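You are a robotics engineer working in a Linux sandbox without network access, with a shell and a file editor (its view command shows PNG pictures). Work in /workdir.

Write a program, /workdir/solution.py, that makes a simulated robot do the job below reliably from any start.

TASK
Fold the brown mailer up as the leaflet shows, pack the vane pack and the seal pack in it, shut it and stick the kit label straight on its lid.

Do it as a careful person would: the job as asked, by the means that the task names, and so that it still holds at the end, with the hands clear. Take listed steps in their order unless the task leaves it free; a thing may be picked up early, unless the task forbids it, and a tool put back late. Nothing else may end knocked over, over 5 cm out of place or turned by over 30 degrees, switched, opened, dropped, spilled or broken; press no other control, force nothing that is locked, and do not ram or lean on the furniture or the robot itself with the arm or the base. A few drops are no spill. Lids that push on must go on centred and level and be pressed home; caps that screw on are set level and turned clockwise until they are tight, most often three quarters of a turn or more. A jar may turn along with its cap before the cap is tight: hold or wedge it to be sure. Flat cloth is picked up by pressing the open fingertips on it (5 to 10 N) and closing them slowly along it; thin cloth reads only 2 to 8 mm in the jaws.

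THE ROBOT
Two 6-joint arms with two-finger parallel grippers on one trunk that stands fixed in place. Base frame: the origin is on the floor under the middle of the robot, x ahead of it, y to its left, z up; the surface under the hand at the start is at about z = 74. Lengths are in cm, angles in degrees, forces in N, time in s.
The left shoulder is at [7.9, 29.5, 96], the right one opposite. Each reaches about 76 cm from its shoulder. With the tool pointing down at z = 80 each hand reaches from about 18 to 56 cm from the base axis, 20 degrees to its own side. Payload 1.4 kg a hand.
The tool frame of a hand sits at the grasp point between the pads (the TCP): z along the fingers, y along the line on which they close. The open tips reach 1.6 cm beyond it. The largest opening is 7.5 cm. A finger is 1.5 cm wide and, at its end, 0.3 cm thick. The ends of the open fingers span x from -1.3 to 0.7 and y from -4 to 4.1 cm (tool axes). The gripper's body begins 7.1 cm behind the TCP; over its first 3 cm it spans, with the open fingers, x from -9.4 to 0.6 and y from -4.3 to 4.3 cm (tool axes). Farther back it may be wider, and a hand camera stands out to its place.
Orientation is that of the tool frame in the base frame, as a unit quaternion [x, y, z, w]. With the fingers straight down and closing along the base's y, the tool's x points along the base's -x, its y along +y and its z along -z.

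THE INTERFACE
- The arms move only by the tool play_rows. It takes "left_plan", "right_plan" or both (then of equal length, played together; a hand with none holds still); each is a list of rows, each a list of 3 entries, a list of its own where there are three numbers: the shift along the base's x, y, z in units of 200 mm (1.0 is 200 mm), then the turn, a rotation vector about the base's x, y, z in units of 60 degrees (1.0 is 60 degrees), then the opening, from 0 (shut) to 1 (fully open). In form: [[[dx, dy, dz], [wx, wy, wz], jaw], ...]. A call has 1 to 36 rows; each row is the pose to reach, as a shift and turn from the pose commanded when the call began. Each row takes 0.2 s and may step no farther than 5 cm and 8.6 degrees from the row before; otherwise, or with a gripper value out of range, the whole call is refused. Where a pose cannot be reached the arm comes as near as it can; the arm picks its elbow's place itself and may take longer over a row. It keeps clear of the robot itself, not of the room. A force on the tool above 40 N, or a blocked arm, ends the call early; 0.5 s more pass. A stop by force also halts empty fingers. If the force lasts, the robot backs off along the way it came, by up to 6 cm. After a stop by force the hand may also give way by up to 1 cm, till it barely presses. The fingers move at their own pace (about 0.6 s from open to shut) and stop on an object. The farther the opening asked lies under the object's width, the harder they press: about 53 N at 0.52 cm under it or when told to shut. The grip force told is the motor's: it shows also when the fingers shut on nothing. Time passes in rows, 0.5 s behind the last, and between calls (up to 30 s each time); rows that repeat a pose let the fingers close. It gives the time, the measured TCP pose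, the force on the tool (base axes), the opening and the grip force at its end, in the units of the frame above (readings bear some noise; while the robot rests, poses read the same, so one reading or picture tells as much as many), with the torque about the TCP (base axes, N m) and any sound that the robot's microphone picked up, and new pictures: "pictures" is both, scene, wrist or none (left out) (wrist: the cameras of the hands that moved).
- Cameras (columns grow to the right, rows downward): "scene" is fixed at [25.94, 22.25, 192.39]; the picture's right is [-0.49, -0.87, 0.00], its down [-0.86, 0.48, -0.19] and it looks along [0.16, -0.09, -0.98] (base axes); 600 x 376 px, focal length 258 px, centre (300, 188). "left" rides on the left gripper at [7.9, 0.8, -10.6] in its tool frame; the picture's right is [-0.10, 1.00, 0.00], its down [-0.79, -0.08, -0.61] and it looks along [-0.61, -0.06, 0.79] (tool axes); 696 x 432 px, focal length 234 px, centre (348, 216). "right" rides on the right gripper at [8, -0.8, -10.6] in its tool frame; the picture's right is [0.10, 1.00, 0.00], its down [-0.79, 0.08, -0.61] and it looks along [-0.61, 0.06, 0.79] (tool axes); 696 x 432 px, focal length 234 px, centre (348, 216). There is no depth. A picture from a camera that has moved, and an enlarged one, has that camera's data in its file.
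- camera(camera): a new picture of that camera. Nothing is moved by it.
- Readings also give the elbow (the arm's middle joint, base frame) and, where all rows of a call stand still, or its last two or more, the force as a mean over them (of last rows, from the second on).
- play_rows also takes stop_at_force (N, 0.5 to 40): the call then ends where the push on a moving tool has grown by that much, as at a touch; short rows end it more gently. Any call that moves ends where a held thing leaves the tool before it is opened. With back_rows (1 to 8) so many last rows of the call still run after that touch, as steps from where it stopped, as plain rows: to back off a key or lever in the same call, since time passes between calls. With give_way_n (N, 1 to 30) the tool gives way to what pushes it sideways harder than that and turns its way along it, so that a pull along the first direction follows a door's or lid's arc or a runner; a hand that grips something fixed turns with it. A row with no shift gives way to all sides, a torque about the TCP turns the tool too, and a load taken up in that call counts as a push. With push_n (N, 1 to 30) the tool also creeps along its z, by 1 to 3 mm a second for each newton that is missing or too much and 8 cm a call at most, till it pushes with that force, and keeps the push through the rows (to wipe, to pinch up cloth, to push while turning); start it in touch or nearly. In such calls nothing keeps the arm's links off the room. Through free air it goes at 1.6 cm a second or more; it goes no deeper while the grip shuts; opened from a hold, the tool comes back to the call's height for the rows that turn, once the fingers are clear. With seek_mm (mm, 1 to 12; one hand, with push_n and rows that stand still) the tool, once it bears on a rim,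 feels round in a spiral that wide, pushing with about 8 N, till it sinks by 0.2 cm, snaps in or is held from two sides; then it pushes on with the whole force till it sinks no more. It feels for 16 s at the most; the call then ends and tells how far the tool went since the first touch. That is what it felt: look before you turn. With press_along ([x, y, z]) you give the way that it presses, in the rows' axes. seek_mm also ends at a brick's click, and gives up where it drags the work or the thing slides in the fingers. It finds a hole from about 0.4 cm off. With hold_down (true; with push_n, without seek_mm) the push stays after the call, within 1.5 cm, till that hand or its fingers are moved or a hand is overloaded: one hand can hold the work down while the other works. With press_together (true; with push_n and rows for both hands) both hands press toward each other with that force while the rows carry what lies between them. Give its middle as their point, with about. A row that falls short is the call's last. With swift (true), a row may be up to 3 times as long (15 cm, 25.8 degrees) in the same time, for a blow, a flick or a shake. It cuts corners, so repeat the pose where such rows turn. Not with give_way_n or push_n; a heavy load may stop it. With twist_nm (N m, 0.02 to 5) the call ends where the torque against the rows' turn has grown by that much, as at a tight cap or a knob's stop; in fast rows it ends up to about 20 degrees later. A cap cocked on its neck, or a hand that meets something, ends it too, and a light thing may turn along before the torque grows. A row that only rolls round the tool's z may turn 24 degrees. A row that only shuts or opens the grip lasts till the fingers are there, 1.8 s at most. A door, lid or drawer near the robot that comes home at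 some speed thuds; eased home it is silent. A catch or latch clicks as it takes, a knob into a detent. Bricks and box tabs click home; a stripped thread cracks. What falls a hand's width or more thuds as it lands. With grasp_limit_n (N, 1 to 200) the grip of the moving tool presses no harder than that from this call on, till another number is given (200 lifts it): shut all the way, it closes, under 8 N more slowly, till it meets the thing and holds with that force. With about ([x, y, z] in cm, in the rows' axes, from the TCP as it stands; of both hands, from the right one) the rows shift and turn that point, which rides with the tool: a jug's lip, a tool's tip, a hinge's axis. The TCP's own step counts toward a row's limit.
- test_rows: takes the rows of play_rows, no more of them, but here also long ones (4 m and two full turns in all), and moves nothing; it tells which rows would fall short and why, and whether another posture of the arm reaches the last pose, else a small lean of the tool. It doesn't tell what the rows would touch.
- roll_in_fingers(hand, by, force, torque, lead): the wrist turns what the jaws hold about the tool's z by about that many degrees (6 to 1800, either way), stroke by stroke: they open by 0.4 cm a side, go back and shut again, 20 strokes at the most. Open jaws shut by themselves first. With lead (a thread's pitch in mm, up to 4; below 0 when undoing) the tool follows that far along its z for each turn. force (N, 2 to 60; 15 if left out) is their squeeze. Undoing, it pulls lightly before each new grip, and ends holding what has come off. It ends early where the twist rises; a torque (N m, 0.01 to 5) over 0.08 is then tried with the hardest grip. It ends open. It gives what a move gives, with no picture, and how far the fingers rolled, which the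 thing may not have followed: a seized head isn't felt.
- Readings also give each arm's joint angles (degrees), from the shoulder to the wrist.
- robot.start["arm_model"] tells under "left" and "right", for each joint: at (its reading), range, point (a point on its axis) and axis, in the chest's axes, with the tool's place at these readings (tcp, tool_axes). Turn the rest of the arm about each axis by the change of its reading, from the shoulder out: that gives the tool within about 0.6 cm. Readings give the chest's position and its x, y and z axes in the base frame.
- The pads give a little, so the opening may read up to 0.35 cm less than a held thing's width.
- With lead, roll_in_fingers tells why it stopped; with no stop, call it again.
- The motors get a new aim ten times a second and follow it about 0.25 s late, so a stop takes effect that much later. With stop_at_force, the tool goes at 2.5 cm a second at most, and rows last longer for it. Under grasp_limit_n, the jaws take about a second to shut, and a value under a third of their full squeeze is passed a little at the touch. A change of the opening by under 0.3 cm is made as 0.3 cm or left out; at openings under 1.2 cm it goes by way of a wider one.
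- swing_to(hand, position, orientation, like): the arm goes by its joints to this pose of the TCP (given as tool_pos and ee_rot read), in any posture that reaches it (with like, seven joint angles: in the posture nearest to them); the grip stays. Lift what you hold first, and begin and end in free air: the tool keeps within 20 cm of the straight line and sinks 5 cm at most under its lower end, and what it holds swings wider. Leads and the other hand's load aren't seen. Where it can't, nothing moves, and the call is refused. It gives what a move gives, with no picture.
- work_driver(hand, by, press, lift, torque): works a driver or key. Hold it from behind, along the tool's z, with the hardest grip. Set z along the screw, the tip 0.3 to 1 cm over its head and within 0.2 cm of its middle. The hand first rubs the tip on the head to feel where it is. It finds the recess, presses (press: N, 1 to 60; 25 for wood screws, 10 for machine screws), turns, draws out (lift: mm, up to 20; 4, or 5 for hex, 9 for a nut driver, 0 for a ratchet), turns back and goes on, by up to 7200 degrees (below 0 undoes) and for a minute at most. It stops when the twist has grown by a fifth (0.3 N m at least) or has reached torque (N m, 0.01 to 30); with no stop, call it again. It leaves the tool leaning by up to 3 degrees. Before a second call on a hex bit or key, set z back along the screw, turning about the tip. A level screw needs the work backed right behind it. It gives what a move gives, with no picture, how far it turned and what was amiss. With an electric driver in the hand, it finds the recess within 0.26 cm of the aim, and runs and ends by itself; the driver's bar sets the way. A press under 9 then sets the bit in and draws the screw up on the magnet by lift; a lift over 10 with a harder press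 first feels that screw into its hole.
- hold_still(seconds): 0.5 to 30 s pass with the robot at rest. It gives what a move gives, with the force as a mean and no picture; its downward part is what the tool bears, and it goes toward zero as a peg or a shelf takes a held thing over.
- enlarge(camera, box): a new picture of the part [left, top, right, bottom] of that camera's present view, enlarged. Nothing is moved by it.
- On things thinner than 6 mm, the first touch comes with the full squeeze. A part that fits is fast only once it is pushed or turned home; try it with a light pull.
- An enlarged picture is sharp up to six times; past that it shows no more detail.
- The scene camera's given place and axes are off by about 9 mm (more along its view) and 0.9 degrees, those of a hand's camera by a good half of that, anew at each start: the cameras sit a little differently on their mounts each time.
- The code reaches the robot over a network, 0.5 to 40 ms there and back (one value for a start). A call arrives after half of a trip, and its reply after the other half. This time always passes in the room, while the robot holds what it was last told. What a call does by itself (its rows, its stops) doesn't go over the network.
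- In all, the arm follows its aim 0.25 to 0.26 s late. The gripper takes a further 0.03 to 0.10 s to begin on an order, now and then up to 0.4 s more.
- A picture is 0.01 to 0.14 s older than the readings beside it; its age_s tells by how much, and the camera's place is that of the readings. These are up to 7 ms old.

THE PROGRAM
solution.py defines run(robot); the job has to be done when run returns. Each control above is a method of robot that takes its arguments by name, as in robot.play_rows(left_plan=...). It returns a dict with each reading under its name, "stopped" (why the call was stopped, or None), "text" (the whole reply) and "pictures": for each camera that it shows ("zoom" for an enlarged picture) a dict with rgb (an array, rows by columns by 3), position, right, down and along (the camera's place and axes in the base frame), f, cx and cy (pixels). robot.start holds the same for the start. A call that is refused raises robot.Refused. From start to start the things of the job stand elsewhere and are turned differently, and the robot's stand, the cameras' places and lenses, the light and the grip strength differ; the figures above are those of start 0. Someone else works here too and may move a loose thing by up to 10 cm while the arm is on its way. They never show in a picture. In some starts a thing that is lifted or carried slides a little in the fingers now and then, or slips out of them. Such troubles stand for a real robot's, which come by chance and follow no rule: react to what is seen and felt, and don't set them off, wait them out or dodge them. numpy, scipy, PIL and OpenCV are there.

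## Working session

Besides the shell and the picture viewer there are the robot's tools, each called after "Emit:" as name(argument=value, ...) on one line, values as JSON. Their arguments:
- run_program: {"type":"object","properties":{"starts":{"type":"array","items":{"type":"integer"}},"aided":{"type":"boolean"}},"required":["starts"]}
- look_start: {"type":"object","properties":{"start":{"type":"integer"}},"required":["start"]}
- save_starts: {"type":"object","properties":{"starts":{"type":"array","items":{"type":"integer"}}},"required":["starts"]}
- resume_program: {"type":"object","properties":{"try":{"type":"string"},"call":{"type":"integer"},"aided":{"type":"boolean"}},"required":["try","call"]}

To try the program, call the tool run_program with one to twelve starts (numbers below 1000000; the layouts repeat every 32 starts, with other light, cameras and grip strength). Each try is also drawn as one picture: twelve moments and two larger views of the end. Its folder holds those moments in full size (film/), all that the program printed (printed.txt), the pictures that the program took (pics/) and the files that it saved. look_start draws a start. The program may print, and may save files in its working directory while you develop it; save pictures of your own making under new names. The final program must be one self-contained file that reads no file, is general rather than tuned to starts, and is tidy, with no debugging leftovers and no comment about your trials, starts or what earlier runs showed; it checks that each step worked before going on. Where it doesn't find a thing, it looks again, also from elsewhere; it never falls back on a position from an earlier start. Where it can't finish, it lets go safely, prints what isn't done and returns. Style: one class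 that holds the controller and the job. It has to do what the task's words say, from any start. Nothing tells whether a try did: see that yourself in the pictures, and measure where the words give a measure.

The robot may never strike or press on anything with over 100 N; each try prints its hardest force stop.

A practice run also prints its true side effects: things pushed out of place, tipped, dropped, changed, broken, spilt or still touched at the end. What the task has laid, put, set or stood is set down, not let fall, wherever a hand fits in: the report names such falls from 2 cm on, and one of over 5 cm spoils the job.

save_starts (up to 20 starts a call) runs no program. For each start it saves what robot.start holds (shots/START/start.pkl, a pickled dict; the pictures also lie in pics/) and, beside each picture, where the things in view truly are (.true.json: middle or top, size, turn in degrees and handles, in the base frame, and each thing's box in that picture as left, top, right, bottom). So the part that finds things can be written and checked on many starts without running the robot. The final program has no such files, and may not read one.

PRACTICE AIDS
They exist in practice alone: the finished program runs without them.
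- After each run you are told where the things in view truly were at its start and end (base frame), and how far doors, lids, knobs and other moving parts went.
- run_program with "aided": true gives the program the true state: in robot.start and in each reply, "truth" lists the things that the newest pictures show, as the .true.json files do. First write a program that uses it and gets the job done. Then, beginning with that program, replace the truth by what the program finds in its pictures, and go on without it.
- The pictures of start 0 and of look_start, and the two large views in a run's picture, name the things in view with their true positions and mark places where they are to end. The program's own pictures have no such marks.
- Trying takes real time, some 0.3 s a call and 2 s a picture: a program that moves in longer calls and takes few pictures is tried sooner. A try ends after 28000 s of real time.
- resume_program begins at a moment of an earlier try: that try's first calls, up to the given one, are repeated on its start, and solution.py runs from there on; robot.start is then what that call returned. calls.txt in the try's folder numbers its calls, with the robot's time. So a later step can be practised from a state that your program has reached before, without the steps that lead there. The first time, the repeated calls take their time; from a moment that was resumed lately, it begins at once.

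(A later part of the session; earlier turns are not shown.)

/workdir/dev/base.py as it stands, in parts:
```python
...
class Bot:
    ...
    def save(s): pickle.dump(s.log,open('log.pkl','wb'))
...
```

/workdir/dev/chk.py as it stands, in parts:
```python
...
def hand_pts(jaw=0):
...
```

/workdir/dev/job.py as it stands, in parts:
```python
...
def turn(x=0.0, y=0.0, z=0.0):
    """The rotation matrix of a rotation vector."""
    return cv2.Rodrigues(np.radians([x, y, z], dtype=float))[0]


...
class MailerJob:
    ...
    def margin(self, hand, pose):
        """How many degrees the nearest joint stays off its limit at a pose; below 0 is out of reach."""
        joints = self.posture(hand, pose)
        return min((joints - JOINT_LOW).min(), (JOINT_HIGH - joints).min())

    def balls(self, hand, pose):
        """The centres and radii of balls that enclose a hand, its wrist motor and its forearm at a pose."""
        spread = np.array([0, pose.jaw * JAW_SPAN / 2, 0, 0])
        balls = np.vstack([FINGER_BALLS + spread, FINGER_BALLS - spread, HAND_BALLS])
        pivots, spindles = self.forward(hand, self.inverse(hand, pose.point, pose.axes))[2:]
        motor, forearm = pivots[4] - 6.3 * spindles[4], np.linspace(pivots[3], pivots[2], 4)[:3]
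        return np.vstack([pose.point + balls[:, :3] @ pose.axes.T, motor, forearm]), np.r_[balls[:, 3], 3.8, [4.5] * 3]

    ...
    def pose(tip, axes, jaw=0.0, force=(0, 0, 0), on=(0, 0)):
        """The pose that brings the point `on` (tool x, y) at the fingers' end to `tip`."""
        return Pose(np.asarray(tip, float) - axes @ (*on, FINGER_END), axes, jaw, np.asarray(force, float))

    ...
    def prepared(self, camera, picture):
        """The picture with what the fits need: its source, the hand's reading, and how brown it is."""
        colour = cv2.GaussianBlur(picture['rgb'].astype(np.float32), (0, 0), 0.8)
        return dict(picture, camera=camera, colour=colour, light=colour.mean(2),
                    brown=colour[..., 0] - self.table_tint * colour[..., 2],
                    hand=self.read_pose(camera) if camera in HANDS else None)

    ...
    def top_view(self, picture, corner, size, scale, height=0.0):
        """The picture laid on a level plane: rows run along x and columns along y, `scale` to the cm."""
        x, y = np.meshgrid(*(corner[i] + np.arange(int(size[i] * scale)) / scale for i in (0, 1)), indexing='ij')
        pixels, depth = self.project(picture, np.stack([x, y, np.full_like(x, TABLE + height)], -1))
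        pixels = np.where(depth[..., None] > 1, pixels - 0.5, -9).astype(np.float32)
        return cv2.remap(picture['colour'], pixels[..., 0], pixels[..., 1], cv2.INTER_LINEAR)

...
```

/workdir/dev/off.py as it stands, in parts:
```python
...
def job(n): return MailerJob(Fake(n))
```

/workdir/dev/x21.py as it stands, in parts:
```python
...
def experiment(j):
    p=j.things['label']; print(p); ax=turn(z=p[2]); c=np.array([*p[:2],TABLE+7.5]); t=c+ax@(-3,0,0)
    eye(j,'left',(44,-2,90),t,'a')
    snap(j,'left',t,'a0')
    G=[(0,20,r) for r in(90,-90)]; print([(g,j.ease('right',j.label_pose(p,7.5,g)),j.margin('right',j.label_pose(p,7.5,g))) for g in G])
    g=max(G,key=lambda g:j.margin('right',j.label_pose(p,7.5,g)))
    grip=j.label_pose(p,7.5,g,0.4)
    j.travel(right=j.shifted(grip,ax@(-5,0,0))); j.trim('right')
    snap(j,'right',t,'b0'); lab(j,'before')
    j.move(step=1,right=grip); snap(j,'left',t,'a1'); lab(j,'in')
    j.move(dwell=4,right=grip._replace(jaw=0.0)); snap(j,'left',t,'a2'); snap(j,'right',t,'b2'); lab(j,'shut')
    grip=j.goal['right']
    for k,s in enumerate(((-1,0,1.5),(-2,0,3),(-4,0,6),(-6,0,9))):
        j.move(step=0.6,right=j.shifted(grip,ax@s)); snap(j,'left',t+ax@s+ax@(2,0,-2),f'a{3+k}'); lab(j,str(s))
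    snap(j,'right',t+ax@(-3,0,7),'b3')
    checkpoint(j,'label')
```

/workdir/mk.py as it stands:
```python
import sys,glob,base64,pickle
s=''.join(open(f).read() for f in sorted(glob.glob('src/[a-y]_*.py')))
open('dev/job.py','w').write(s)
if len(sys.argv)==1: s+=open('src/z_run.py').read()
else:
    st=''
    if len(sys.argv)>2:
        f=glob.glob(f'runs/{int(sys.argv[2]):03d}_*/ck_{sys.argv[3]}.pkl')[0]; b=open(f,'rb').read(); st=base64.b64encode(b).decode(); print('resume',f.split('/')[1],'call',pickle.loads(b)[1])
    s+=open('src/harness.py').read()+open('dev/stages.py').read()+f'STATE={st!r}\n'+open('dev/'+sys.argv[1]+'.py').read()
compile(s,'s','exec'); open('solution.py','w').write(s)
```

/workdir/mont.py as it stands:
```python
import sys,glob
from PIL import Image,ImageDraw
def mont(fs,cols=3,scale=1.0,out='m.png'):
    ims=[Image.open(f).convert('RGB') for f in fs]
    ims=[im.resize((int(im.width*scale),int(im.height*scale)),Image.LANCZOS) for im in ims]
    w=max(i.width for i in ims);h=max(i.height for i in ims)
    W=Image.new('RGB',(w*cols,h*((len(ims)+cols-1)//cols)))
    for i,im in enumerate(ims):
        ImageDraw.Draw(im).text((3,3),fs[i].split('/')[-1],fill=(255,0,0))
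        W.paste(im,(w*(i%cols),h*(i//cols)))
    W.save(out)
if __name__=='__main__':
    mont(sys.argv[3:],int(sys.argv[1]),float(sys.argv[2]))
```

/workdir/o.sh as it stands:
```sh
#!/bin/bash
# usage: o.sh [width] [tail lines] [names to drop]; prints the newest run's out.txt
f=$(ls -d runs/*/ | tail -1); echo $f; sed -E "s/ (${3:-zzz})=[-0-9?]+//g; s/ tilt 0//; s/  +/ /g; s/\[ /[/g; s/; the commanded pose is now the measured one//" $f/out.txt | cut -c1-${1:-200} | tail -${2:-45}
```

```bash
cd /workdir && ./o.sh 300 50 flap; cd runs/094_start5 && python ../../mont.py 3 0.7 a0.png a1.png a2.png a3.png a4.png a5.png a6.png b0.png b2.png b3.png; ls m.png ../../m.png
```

```text
runs/094_start5/
[55.6 -31.2 -28.5]
view ease 4.7 spin 210
[((0, 20, 90), np.float64(-0.2527677706789462), np.float64(12.331588195376128)), ((0, 20, -90), np.float64(-0.2527677706789462), np.float64(38.04861409185561))]
 >> right hand out of reach, approached as far as the arm can: row 17 (row 17: the arm would meet the other arm; short by 2.4 cm and 6.0 degrees)
EXC RuntimeError('a move was cut short (out of reach)') [('experiment', 1589), ('travel', 433), ('move', 300), ('play', 321)]
real 10 cpu 2
../../m.pngTraceback (most recent call last):
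  File "/workdir/runs/094_start5/../../mont.py", line 13, in <module>
    mont(sys.argv[3:],int(sys.argv[1]),float(sys.argv[2]))
    ~~~~^^^^^^^^^^^^^^^^^^^^^^^^^^^^^^^^^^^^^^^^^^^^^^^^^^
  File "/workdir/runs/094_start5/../../mont.py", line 4, in mont
    ims=[Image.open(f).convert('RGB') for f in fs]
         ~~~~~~~~~~^^^
    fp = builtins.open(filename, "rb")
FileNotFoundError: [Errno 2] No such file or directory: 'a1.png'
ls: cannot access 'm.png': No such file or directory
```

```bash
cd /workdir && sed -i "s/eye(j,'left',(44,-2,90),t,'a')/eye(j,'left',(56,4,87),t,'a')/" dev/x21.py && python mk.py x21 93 shut
```

```text
resume 093_start5 call 516
```

Emit:
resume_program(try="093_start5", call=516, aided=true)

```text
start 5: the program ran to its end; ended at 979 s after 48 calls; force stops 0; side effects: sk label is still touched; picture: runs/095_start5/film.png
truly, at the start (base frame, cm): brown mailer middle [38.9, -1.4, 74.1], turned -93.0 degrees; vane pack middle [37.3, 35.7, 74.9], turned -81.0 degrees; brown mailer inside top [39.3, -1.4, 74.3], turned -93.0 degrees; seal pack middle [53.7, 22.4, 74.8], turned 74.0 degrees; kit label middle [55.7, -31.2, 81.5], turned -119.0 degrees; brown mailer right front ear middle [29.1, -13.2, 74.1], turned to -0.0 degrees (shut 90.0, open 0.0); brown mailer right outer wall middle [38.3, -14.4, 74.1], turned to 0.0 degrees (shut 90.0, open 0.0); brown mailer right wall top middle [38.2, -18.0, 74.1], turned to 0.0 degrees (shut 90.0, open 0.0); brown mailer front wall middle [29.6, -0.9, 74.1], turned to 0.0 degrees (shut 90.0, open 0.0); brown mailer right inner wall middle [38.0, -21.5, 74.1], turned to 0.0 degrees (shut 90.0, open 0.0); brown mailer right back ear middle [47.6, -14.0, 74.1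], turned to 0.0 degrees (shut 90.0, open 0.0); brown mailer back wall middle [48.3, -1.8, 74.1], turned to -0.0 degrees (shut 90.0, open 0.0); brown mailer left front ear middle [30.2, 11.3, 74.1], turned to -0.0 degrees (shut 90.0, open 0.0); brown mailer left outer wall middle [39.5, 11.7, 74.1], turned to 0.0 degrees (shut 90.0, open 0.0); brown mailer right lid wing middle [57.1, -13.3, 74.1], turned to 0.0 degrees (shut 90.0, open 0.0); brown mailer lid middle [57.5, -2.2, 74.1], turned to -0.0 degrees (shut 90.0, open 0.0)
truly, at the end (base frame, cm): brown mailer middle [40.1, 0.0, 74.1], turned -100.0 degrees; kit label middle [49.8, -28.3, 88.8], turned -118.0 degrees; brown mailer back wall middle [46.2, -1.1, 77.4], turned to 90.7 degrees (shut 90.0, open 0.0); brown mailer right wall top middle [38.5, -9.4, 80.7], turned to 89.0 degrees (shut 90.0, open 0.0); brown mailer right lid wing middle [38.8, -8.3, 78.0], turned to 99.1 degrees (shut 90.0, open 0.0); brown mailer lid middle [40.2, -0.1, 80.4], turned to 91.5 degrees (shut 90.0, open 0.0); brown mailer right inner wall middle [38.6, -9.0, 77.5], turned to 90.3 degrees (shut 90.0, open 0.0); brown mailer right outer wall middle [38.5, -9.8, 77.4], turned to 89.6 degrees (shut 90.0, open 0.0); label feeder middle [58.6, -32.8, 77.7], turned -119.0 degrees; brown mailer front wall middle [34.1, 1.0, 77.4], turned to 89.4 degrees (shut 90.0, open 0.0); leaflet middle [82.3, 5.4, 87.3], turned -92.0 degrees
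truly, parts that move: brown mailer right front ear turns from 90 (shut) to 0 (open) degrees: -0 at the start, -0 to -0 on the way, -0 at the end; brown mailer right outer wall turns from 90 (shut) to 0 (open) degrees: 0 at the start, 0 to 89.6 on the way, 89.6 at the end; brown mailer right wall top turns from 90 (shut) to 0 (open) degrees: 0 at the start, 0 to 89 on the way, 89 at the end; brown mailer front wall turns from 90 (shut) to 0 (open) degrees: 0 at the start, 0 to 89.4 on the way, 89.4 at the end; brown mailer right inner wall turns from 90 (shut) to 0 (open) degrees: 0 at the start, 0 to 90.3 on the way, 90.3 at the end; brown mailer right back ear turns from 90 (shut) to 0 (open) degrees: 0 at the start, 0 to 0 on the way, 0 at the end; brown mailer back wall turns from 90 (shut) to 0 (open) degrees: -0 at the start, -0 to 90.7 on the way, 90.7 at the end; brown mailer left front ear turns from 90 (shut) to 0 (open) degrees: -0 at the start, -0 to -0 on the way, -0 at the end
```

```bash
cd /workdir && ./o.sh 300 50 flap; cd runs/095_start5 && python ../../mont.py 3 0.7 a0.png a1.png a2.png a3.png a4.png a5.png a6.png b0.png b2.png b3.png
```

```text
runs/095_start5/
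[55.6 -31.2 -28.5]
view ease 4.3 spin 195
[((0, 20, 90), np.float64(-0.2527677706789462), np.float64(12.331588195376128)), ((0, 20, -90), np.float64(-0.2527677706789462), np.float64(38.04861409185561))]
before {'centre': [55.7, -31.2, 81.5], 'size': [7.6, 10.0, 0.0], 'yaw': -119.0, 'tilt': 0, 'foot_top_z': [81.4, 81.6]} tip [47.97 -27.14 81.44] want [48.13 -27.14 81.5 ] F [0.7, 0.9, -1.8] w 2.99
in {'centre': [55.7, -31.2, 81.5], 'size': [7.6, 10.0, 0.0], 'yaw': -119.0, 'tilt': 0, 'foot_top_z': [81.4, 81.6]} tip [52.5 -29.67 81.79] want [52.52 -29.53 81.5 ] F [-1.1, 0.1, 1.3] w 2.99
shut {'centre': [55.8, -31.3, 82.1], 'size': [7.6, 10.0, 0.0], 'yaw': -119.0, 'tilt': 1, 'foot_top_z': [81.5, 82.8]} tip [52.67 -29.74 82.3 ] want [52.52 -29.53 81.5 ] F [-1.2, 0.7, 0.1] w 0.02
(-1, 0, 1.5) {'centre': [54.7, -31.0, 82.6], 'size': [7.6, 10.0, 0.0], 'yaw': -119.0, 'tilt': 12, 'foot_top_z': [81.5, 83.7]} tip [51.58 -29.28 83.15] want [51.65 -29.05 83. ] F [1.4, -0.3, -1.7] w 0.02
(-2, 0, 3) {'centre': [53.6, -30.4, 83.4], 'size': [7.6, 10.0, 0.0], 'yaw': -118.0, 'tilt': 23, 'foot_top_z': [81.5, 85.2]} tip [50.59 -28.85 84.69] want [50.77 -28.58 84.5 ] F [0.9, 0.0, -1.3] w 0.02
(-4, 0, 6) {'centre': [51.7, -29.3, 85.8], 'size': [7.6, 10.0, 0.0], 'yaw': -118.0, 'tilt': 31, 'foot_top_z': [83.4, 88.2]} tip [48.97 -27.84 87.61] want [49.01 -27.62 87.5 ] F [1.8, -0.4, -1.1] w 0.02
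(-6, 0, 9) {'centre': [49.8, -28.3, 88.8], 'size': [7.6, 10.0, 0.0], 'yaw': -118.0, 'tilt': 31, 'foot_top_z': [86.4, 91.3]} tip [47.07 -26.94 90.62] want [47.25 -26.67 90.5 ] F [0.8, 0.5, -0.7] w 0.02
CHECKPOINT label call 564 clock 979.2
real 58 cpu 4
```

View /workdir/m.png

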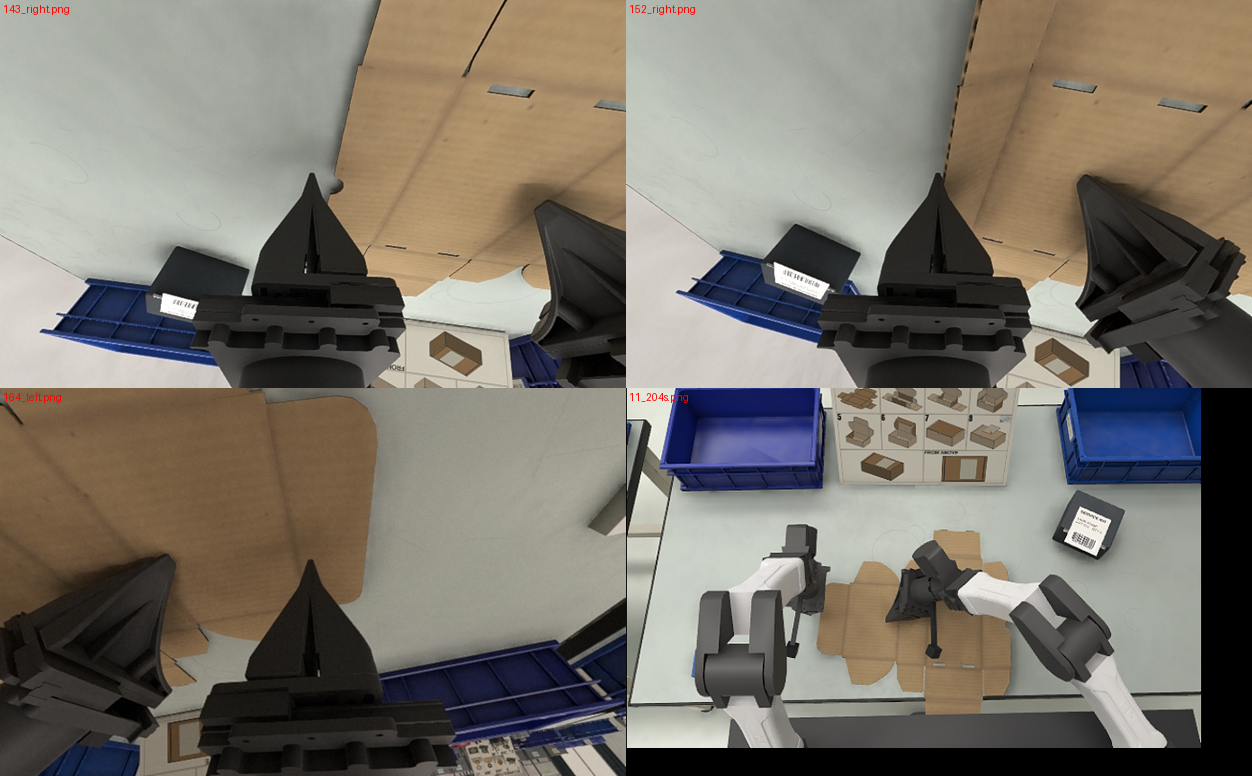

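View /workdir/runs/095_start5/m.png

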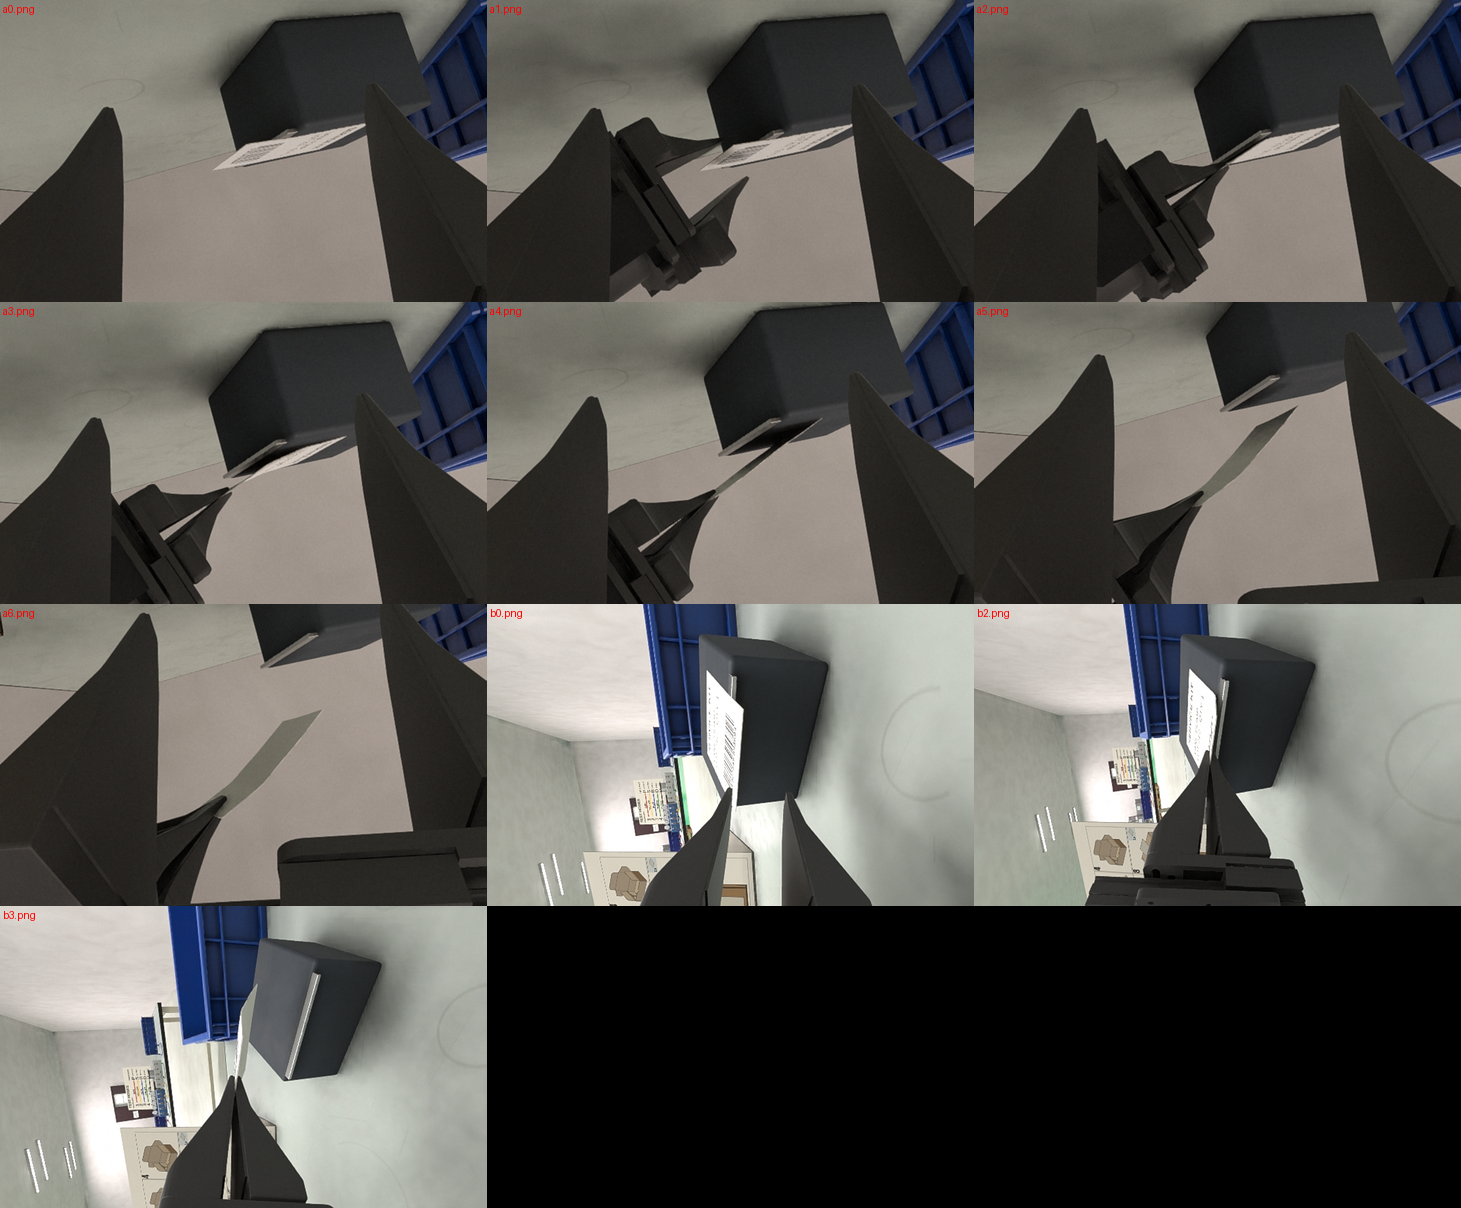

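```bash
cd /workdir && cat mont.py | head -20; ls shots/3 shots/3/pics; python - <<'EOF'
from PIL import Image
import glob
a=Image.open(glob.glob('/workdir/shots/3/pics/*scene*.png')[0]).convert('RGB').resize((900,564))
b=Image.open('/workdir/runs/051_start5/c0.png').convert('RGB')
m=Image.new('RGB',(900+b.width,max(564,b.height))); m.paste(a,(0,0)); m.paste(b,(900,0)); m.save('/workdir/m.png')
EOF
cat dev/off.py
```

```text
import sys,glob
from PIL import Image,ImageDraw
def mont(fs,cols=3,scale=1.0,out='m.png'):
    ims=[Image.open(f).convert('RGB') for f in fs]
    ims=[im.resize((int(im.width*scale),int(im.height*scale)),Image.LANCZOS) for im in ims]
    w=max(i.width for i in ims);h=max(i.height for i in ims)
    W=Image.new('RGB',(w*cols,h*((len(ims)+cols-1)//cols)))
    for i,im in enumerate(ims):
        ImageDraw.Draw(im).text((3,3),fs[i].split('/')[-1],fill=(255,0,0))
        W.paste(im,(w*(i%cols),h*(i//cols)))
    W.save(out)
if __name__=='__main__':
    mont(sys.argv[3:],int(sys.argv[1]),float(sys.argv[2]))
shots/3:
pics
start.pkl

shots/3/pics:
000_left.json
000_left.png
000_left.true.json
000_right.json
000_right.png
000_right.true.json
000_scene.json
000_scene.png
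000_scene.true.json
import sys,pickle,json,glob
sys.path.insert(0,'/workdir/dev')
from job import *
from PIL import Image
np.set_printoptions(precision=2,suppress=True,linewidth=200)
class Fake:
    def __init__(s,n):
        s.start=pickle.load(open(f'/workdir/shots/{n}/start.pkl','rb'))
    def camera(s,camera): return s.start
def job(n): return MailerJob(Fake(n))
```

View /workdir/m.png

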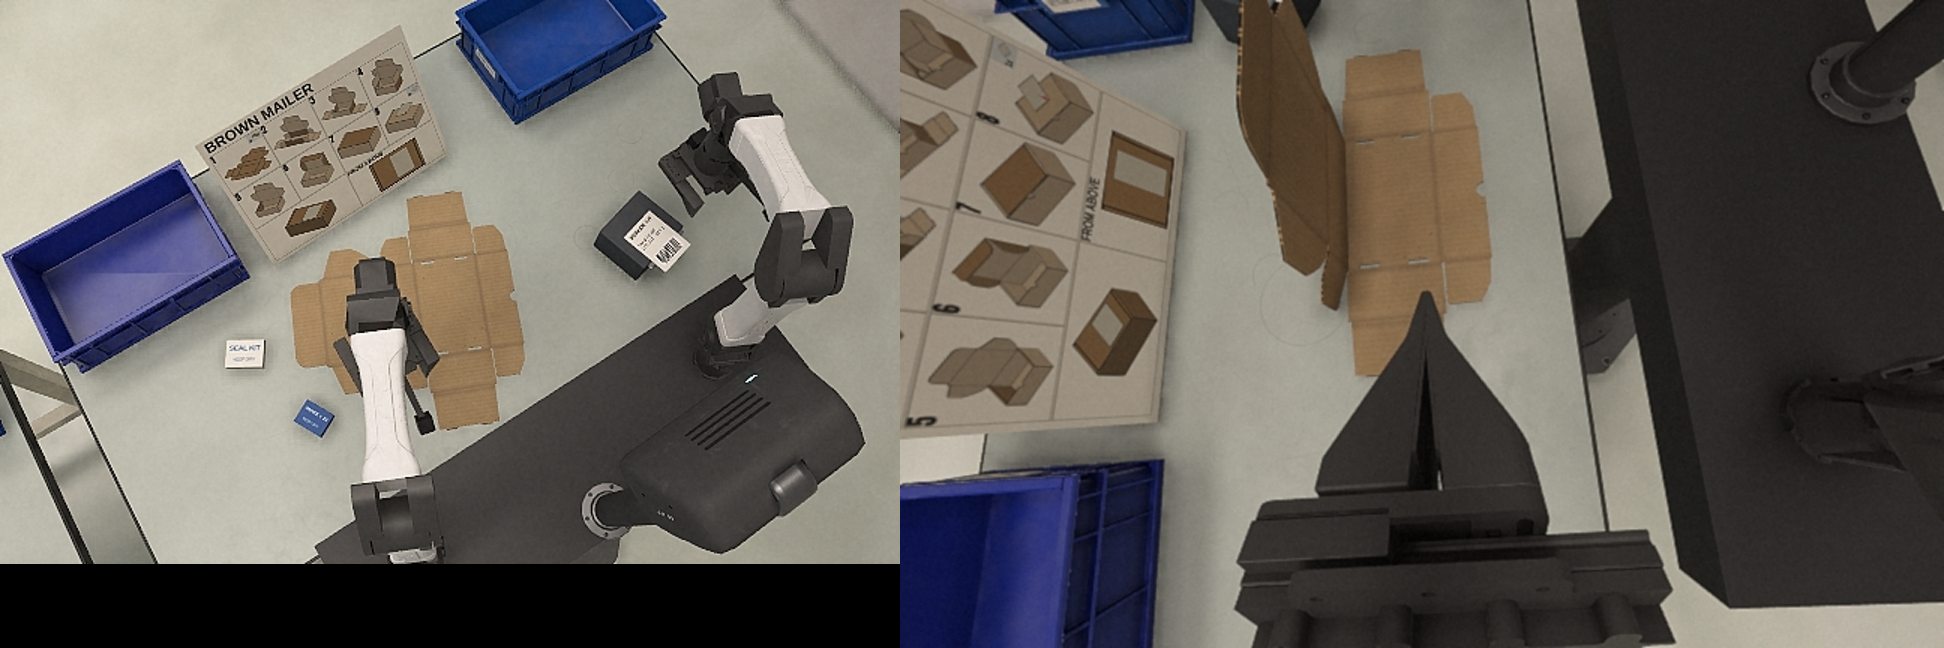

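```bash
cd /workdir && cat > /tmp/p.py <<'EOF'
import sys; sys.path.insert(0,'/workdir/dev')
from off import *
ims=[]
for s in (3,0,5,8):
    j=job(s); p=j.prepared('scene',j.robot.start['pictures']['scene'])
    v=j.top_view(p,(-10,-60),(50,120),6,17).astype(np.uint8)
    v=np.clip(v.astype(float)*1.6,0,255).astype(np.uint8)
    for x in(10,15,18): cv2.line(v,(0,(x+10)*6),(30,(x+10)*6),(255,0,0),1); cv2.line(v,(330,(x+10)*6),(390,(x+10)*6),(255,0,0),1)
    for y in(-45,-40,-35,35,40,45): cv2.line(v,((y+60)*6,170),((y+60)*6,200),(255,0,0),1)
    ims.append(v); print(s,p['position'],j.robot.start['chest position'])
Image.fromarray(np.vstack([np.hstack(ims[:2]),np.hstack(ims[2:])])).save('m.png')
EOF
python /tmp/p.py; grep -rh "would meet" runs/*/out.txt runs/*/printed.txt 2>/dev/null | sed -E 's/.*would meet ([^;)]*).*/\1/' | sort | uniq -c
```

```text
3 [  6.02  23.18 216.47] [-0.01, 0.01, 96.0]
0 [ 25.94  22.25 192.39] [-0.01, 0.0, 96.0]
5 [ 10.25   8.91 176.93] [0.01, -0.01, 96.0]
8 [ 30.38  28.39 182.59] [-0.0, -0.0, 95.99]
      4 the other arm
      5 the robot's body
```

View /workdir/m.png

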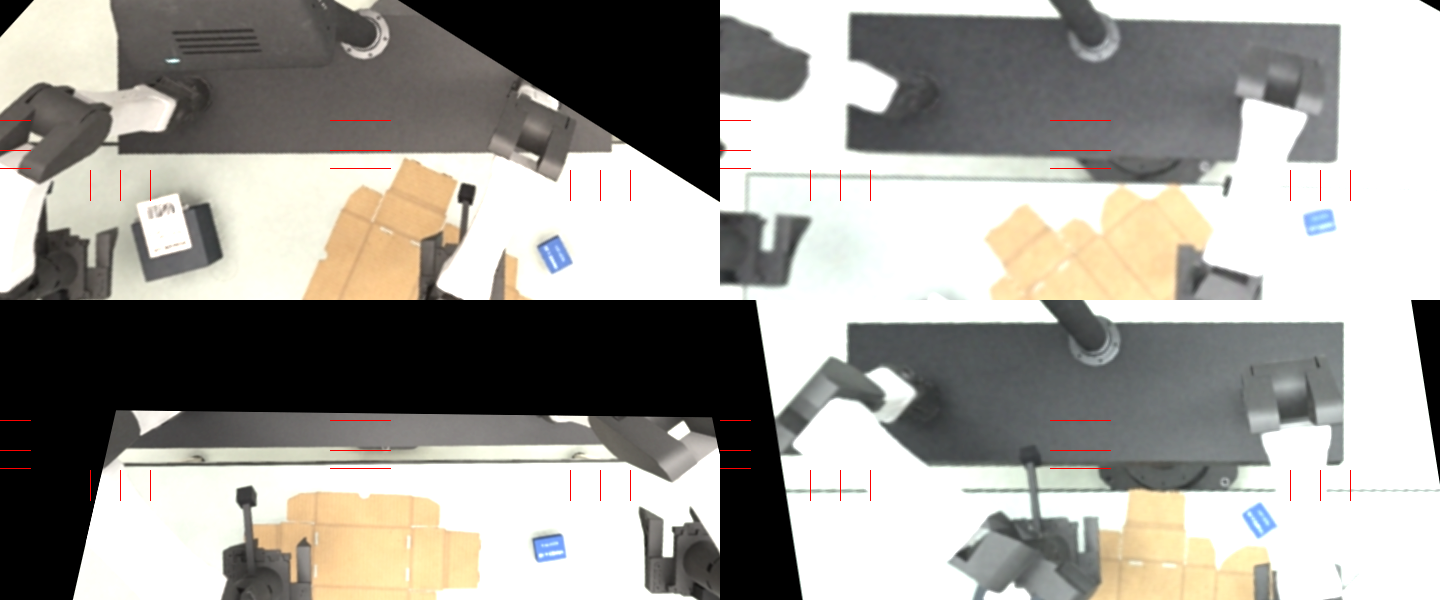

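```bash
cd /workdir && cat > /tmp/p.py <<'EOF'
import sys; sys.path.insert(0,'/workdir/dev')
from chk import *
L={0:(48.2,-28.5,-31),1:(37.8,-20.1,19),2:(36,-33.1,21),3:(29.6,-37.2,14),4:(58.9,-37.8,-5),8:(37.5,-16.1,-21),9:(63,-16.5,4),12:(38.1,-24.8,5),15:(44.2,-32,0),'a':(30,-30,0),'b':(30,-37,-25),'c':(33,-20,0)}
j=job(5); H=hand_pts(0.3)
def boxd(P,lo,hi):
    d=np.maximum(np.array(lo)-P,P-np.array(hi)); return np.linalg.norm(np.maximum(d,0),axis=1)+np.minimum(d.max(1),0)
for k,pl in L.items():
    A=turn(z=pl[2]); c=np.array([*pl[:2],81.5]); res=[]
    for beta,tau,psi,roll in product(range(0,76,5),range(0,41,10),range(-120,121,15),(90,-90)):
        R=A@turn(x=-np.sign(psi)*tau)@turn(y=beta)@turn(z=psi)@turn(y=90)@turn(z=roll)
        if psi==0 and tau: continue
        tip=c+A@(-3.6,-2.4*np.clip(psi/45,-1,1),0.3+.1*tau*.5)
        p=j.pose(tip,R,0.3); m=j.margin('right',p)
        if m<4: continue
        cc,r=j.balls('right',p); P=np.vstack([p.point+H@R.T,cc[8:]]); r=np.r_[np.zeros(len(H)),r[8:]]
        plate=(boxd(P,(-10,-41,80),(16,41,91))-r).min(); tab=(P[:,2]-r).min()-74
        fd=(boxd((P-c)@A,(-2.7,-5.9,-9),(9.3,5.9,-.1))-r).min()
        if plate>1.5 and tab>1 and fd>-.1: res.append((np.degrees(np.arccos(abs(R[2,1])))+.1*abs(psi),beta,tau,psi,roll,round(m),round(plate,1),round(fd,1)))
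    res.sort(); print(k,pl,'best',[tuple(map(float,r[1:])) for r in res[:1]],'| no twist',[tuple(map(float,r[1:])) for r in res if r[2]==0][:1],'| axial',[tuple(map(float,r[1:])) for r in res if r[3]==0][:1])
EOF
time python /tmp/p.py
```

```text
0 (48.2, -28.5, -31) best [(5.0, 0.0, -15.0, -90.0, 9.0, 8.9, 0.8)] | no twist [(5.0, 0.0, -15.0, -90.0, 9.0, 8.9, 0.8)] | axial [(10.0, 0.0, 0.0, -90.0, 9.0, 5.7, 1.1)]
1 (37.8, -20.1, 19) best [(0.0, 10.0, 45.0, 90.0, 5.0, 4.1, 0.4)] | no twist [(10.0, 0.0, 45.0, 90.0, 5.0, 4.3, 0.7)] | axial [(45.0, 0.0, 0.0, 90.0, 6.0, 3.5, 1.4)]
2 (36, -33.1, 21) best [(5.0, 10.0, 45.0, -90.0, 10.0, 4.4, 0.5)] | no twist [(20.0, 0.0, 30.0, 90.0, 18.0, 1.6, 1.1)] | axial [(45.0, 0.0, 0.0, 90.0, 18.0, 2.5, 1.4)]
3 (29.6, -37.2, 14) best [(10.0, 10.0, 45.0, 90.0, 4.0, 2.7, 0.7)] | no twist [(15.0, 0.0, 45.0, -90.0, 5.0, 1.6, 0.8)] | axial [(70.0, 0.0, 0.0, 90.0, 26.0, 1.9, 0.9)]
4 (58.9, -37.8, -5) best [(0.0, 0.0, -45.0, -90.0, 5.0, 15.1, 0.4)] | no twist [(0.0, 0.0, -45.0, -90.0, 5.0, 15.1, 0.4)] | axial [(15.0, 0.0, 0.0, -90.0, 7.0, 10.5, 1.3)]
8 (37.5, -16.1, -21) best [(10.0, 0.0, -15.0, -90.0, 10.0, 1.5, 1.0)] | no twist [(10.0, 0.0, -15.0, -90.0, 10.0, 1.5, 1.0)] | axial [(40.0, 0.0, 0.0, -90.0, 40.0, 2.2, 1.5)]
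9 (63, -16.5, 4) best [(0.0, 0.0, -30.0, -90.0, 14.0, 12.3, 0.5)] | no twist [(0.0, 0.0, -30.0, -90.0, 14.0, 12.3, 0.5)] | axial [(10.0, 0.0, 0.0, -90.0, 12.0, 12.2, 1.1)]
12 (38.1, -24.8, 5) best [(0.0, 10.0, 45.0, 90.0, 7.0, 2.0, 0.4)] | no twist [(10.0, 0.0, -45.0, -90.0, 6.0, 1.5, 0.7)] | axial [(50.0, 0.0, 0.0, -90.0, 11.0, 3.0, 1.3)]
15 (44.2, -32, 0) best [(5.0, 0.0, 45.0, 90.0, 5.0, 6.8, 0.5)] | no twist [(5.0, 0.0, 45.0, 90.0, 5.0, 6.8, 0.5)] | axial [(35.0, 0.0, 0.0, -90.0, 7.0, 2.1, 1.6)]
a (30, -30, 0) best [(35.0, 20.0, 90.0, 90.0, 7.0, 1.6, 0.2)] | no twist [(60.0, 0.0, 45.0, 90.0, 40.0, 2.0, 0.7)] | axial [(70.0, 0.0, 0.0, -90.0, 13.0, 2.1, 0.9)]
b (30, -37, -25) best [(0.0, 10.0, -75.0, 90.0, 5.0, 3.6, 0.2)] | no twist [(30.0, 0.0, -60.0, -90.0, 12.0, 1.8, 0.9)] | axial [(70.0, 0.0, 0.0, -90.0, 18.0, 1.7, 0.9)]
c (33, -20, 0) best [(0.0, 10.0, 90.0, -90.0, 10.0, 4.0, 0.2)] | no twist [(45.0, 0.0, 60.0, 90.0, 19.0, 1.7, 0.9)] | axial [(60.0, 0.0, 0.0, -90.0, 21.0, 2.8, 1.1)]
real	0m21.073s
user	0m21.135s
sys	0m0.132s
```

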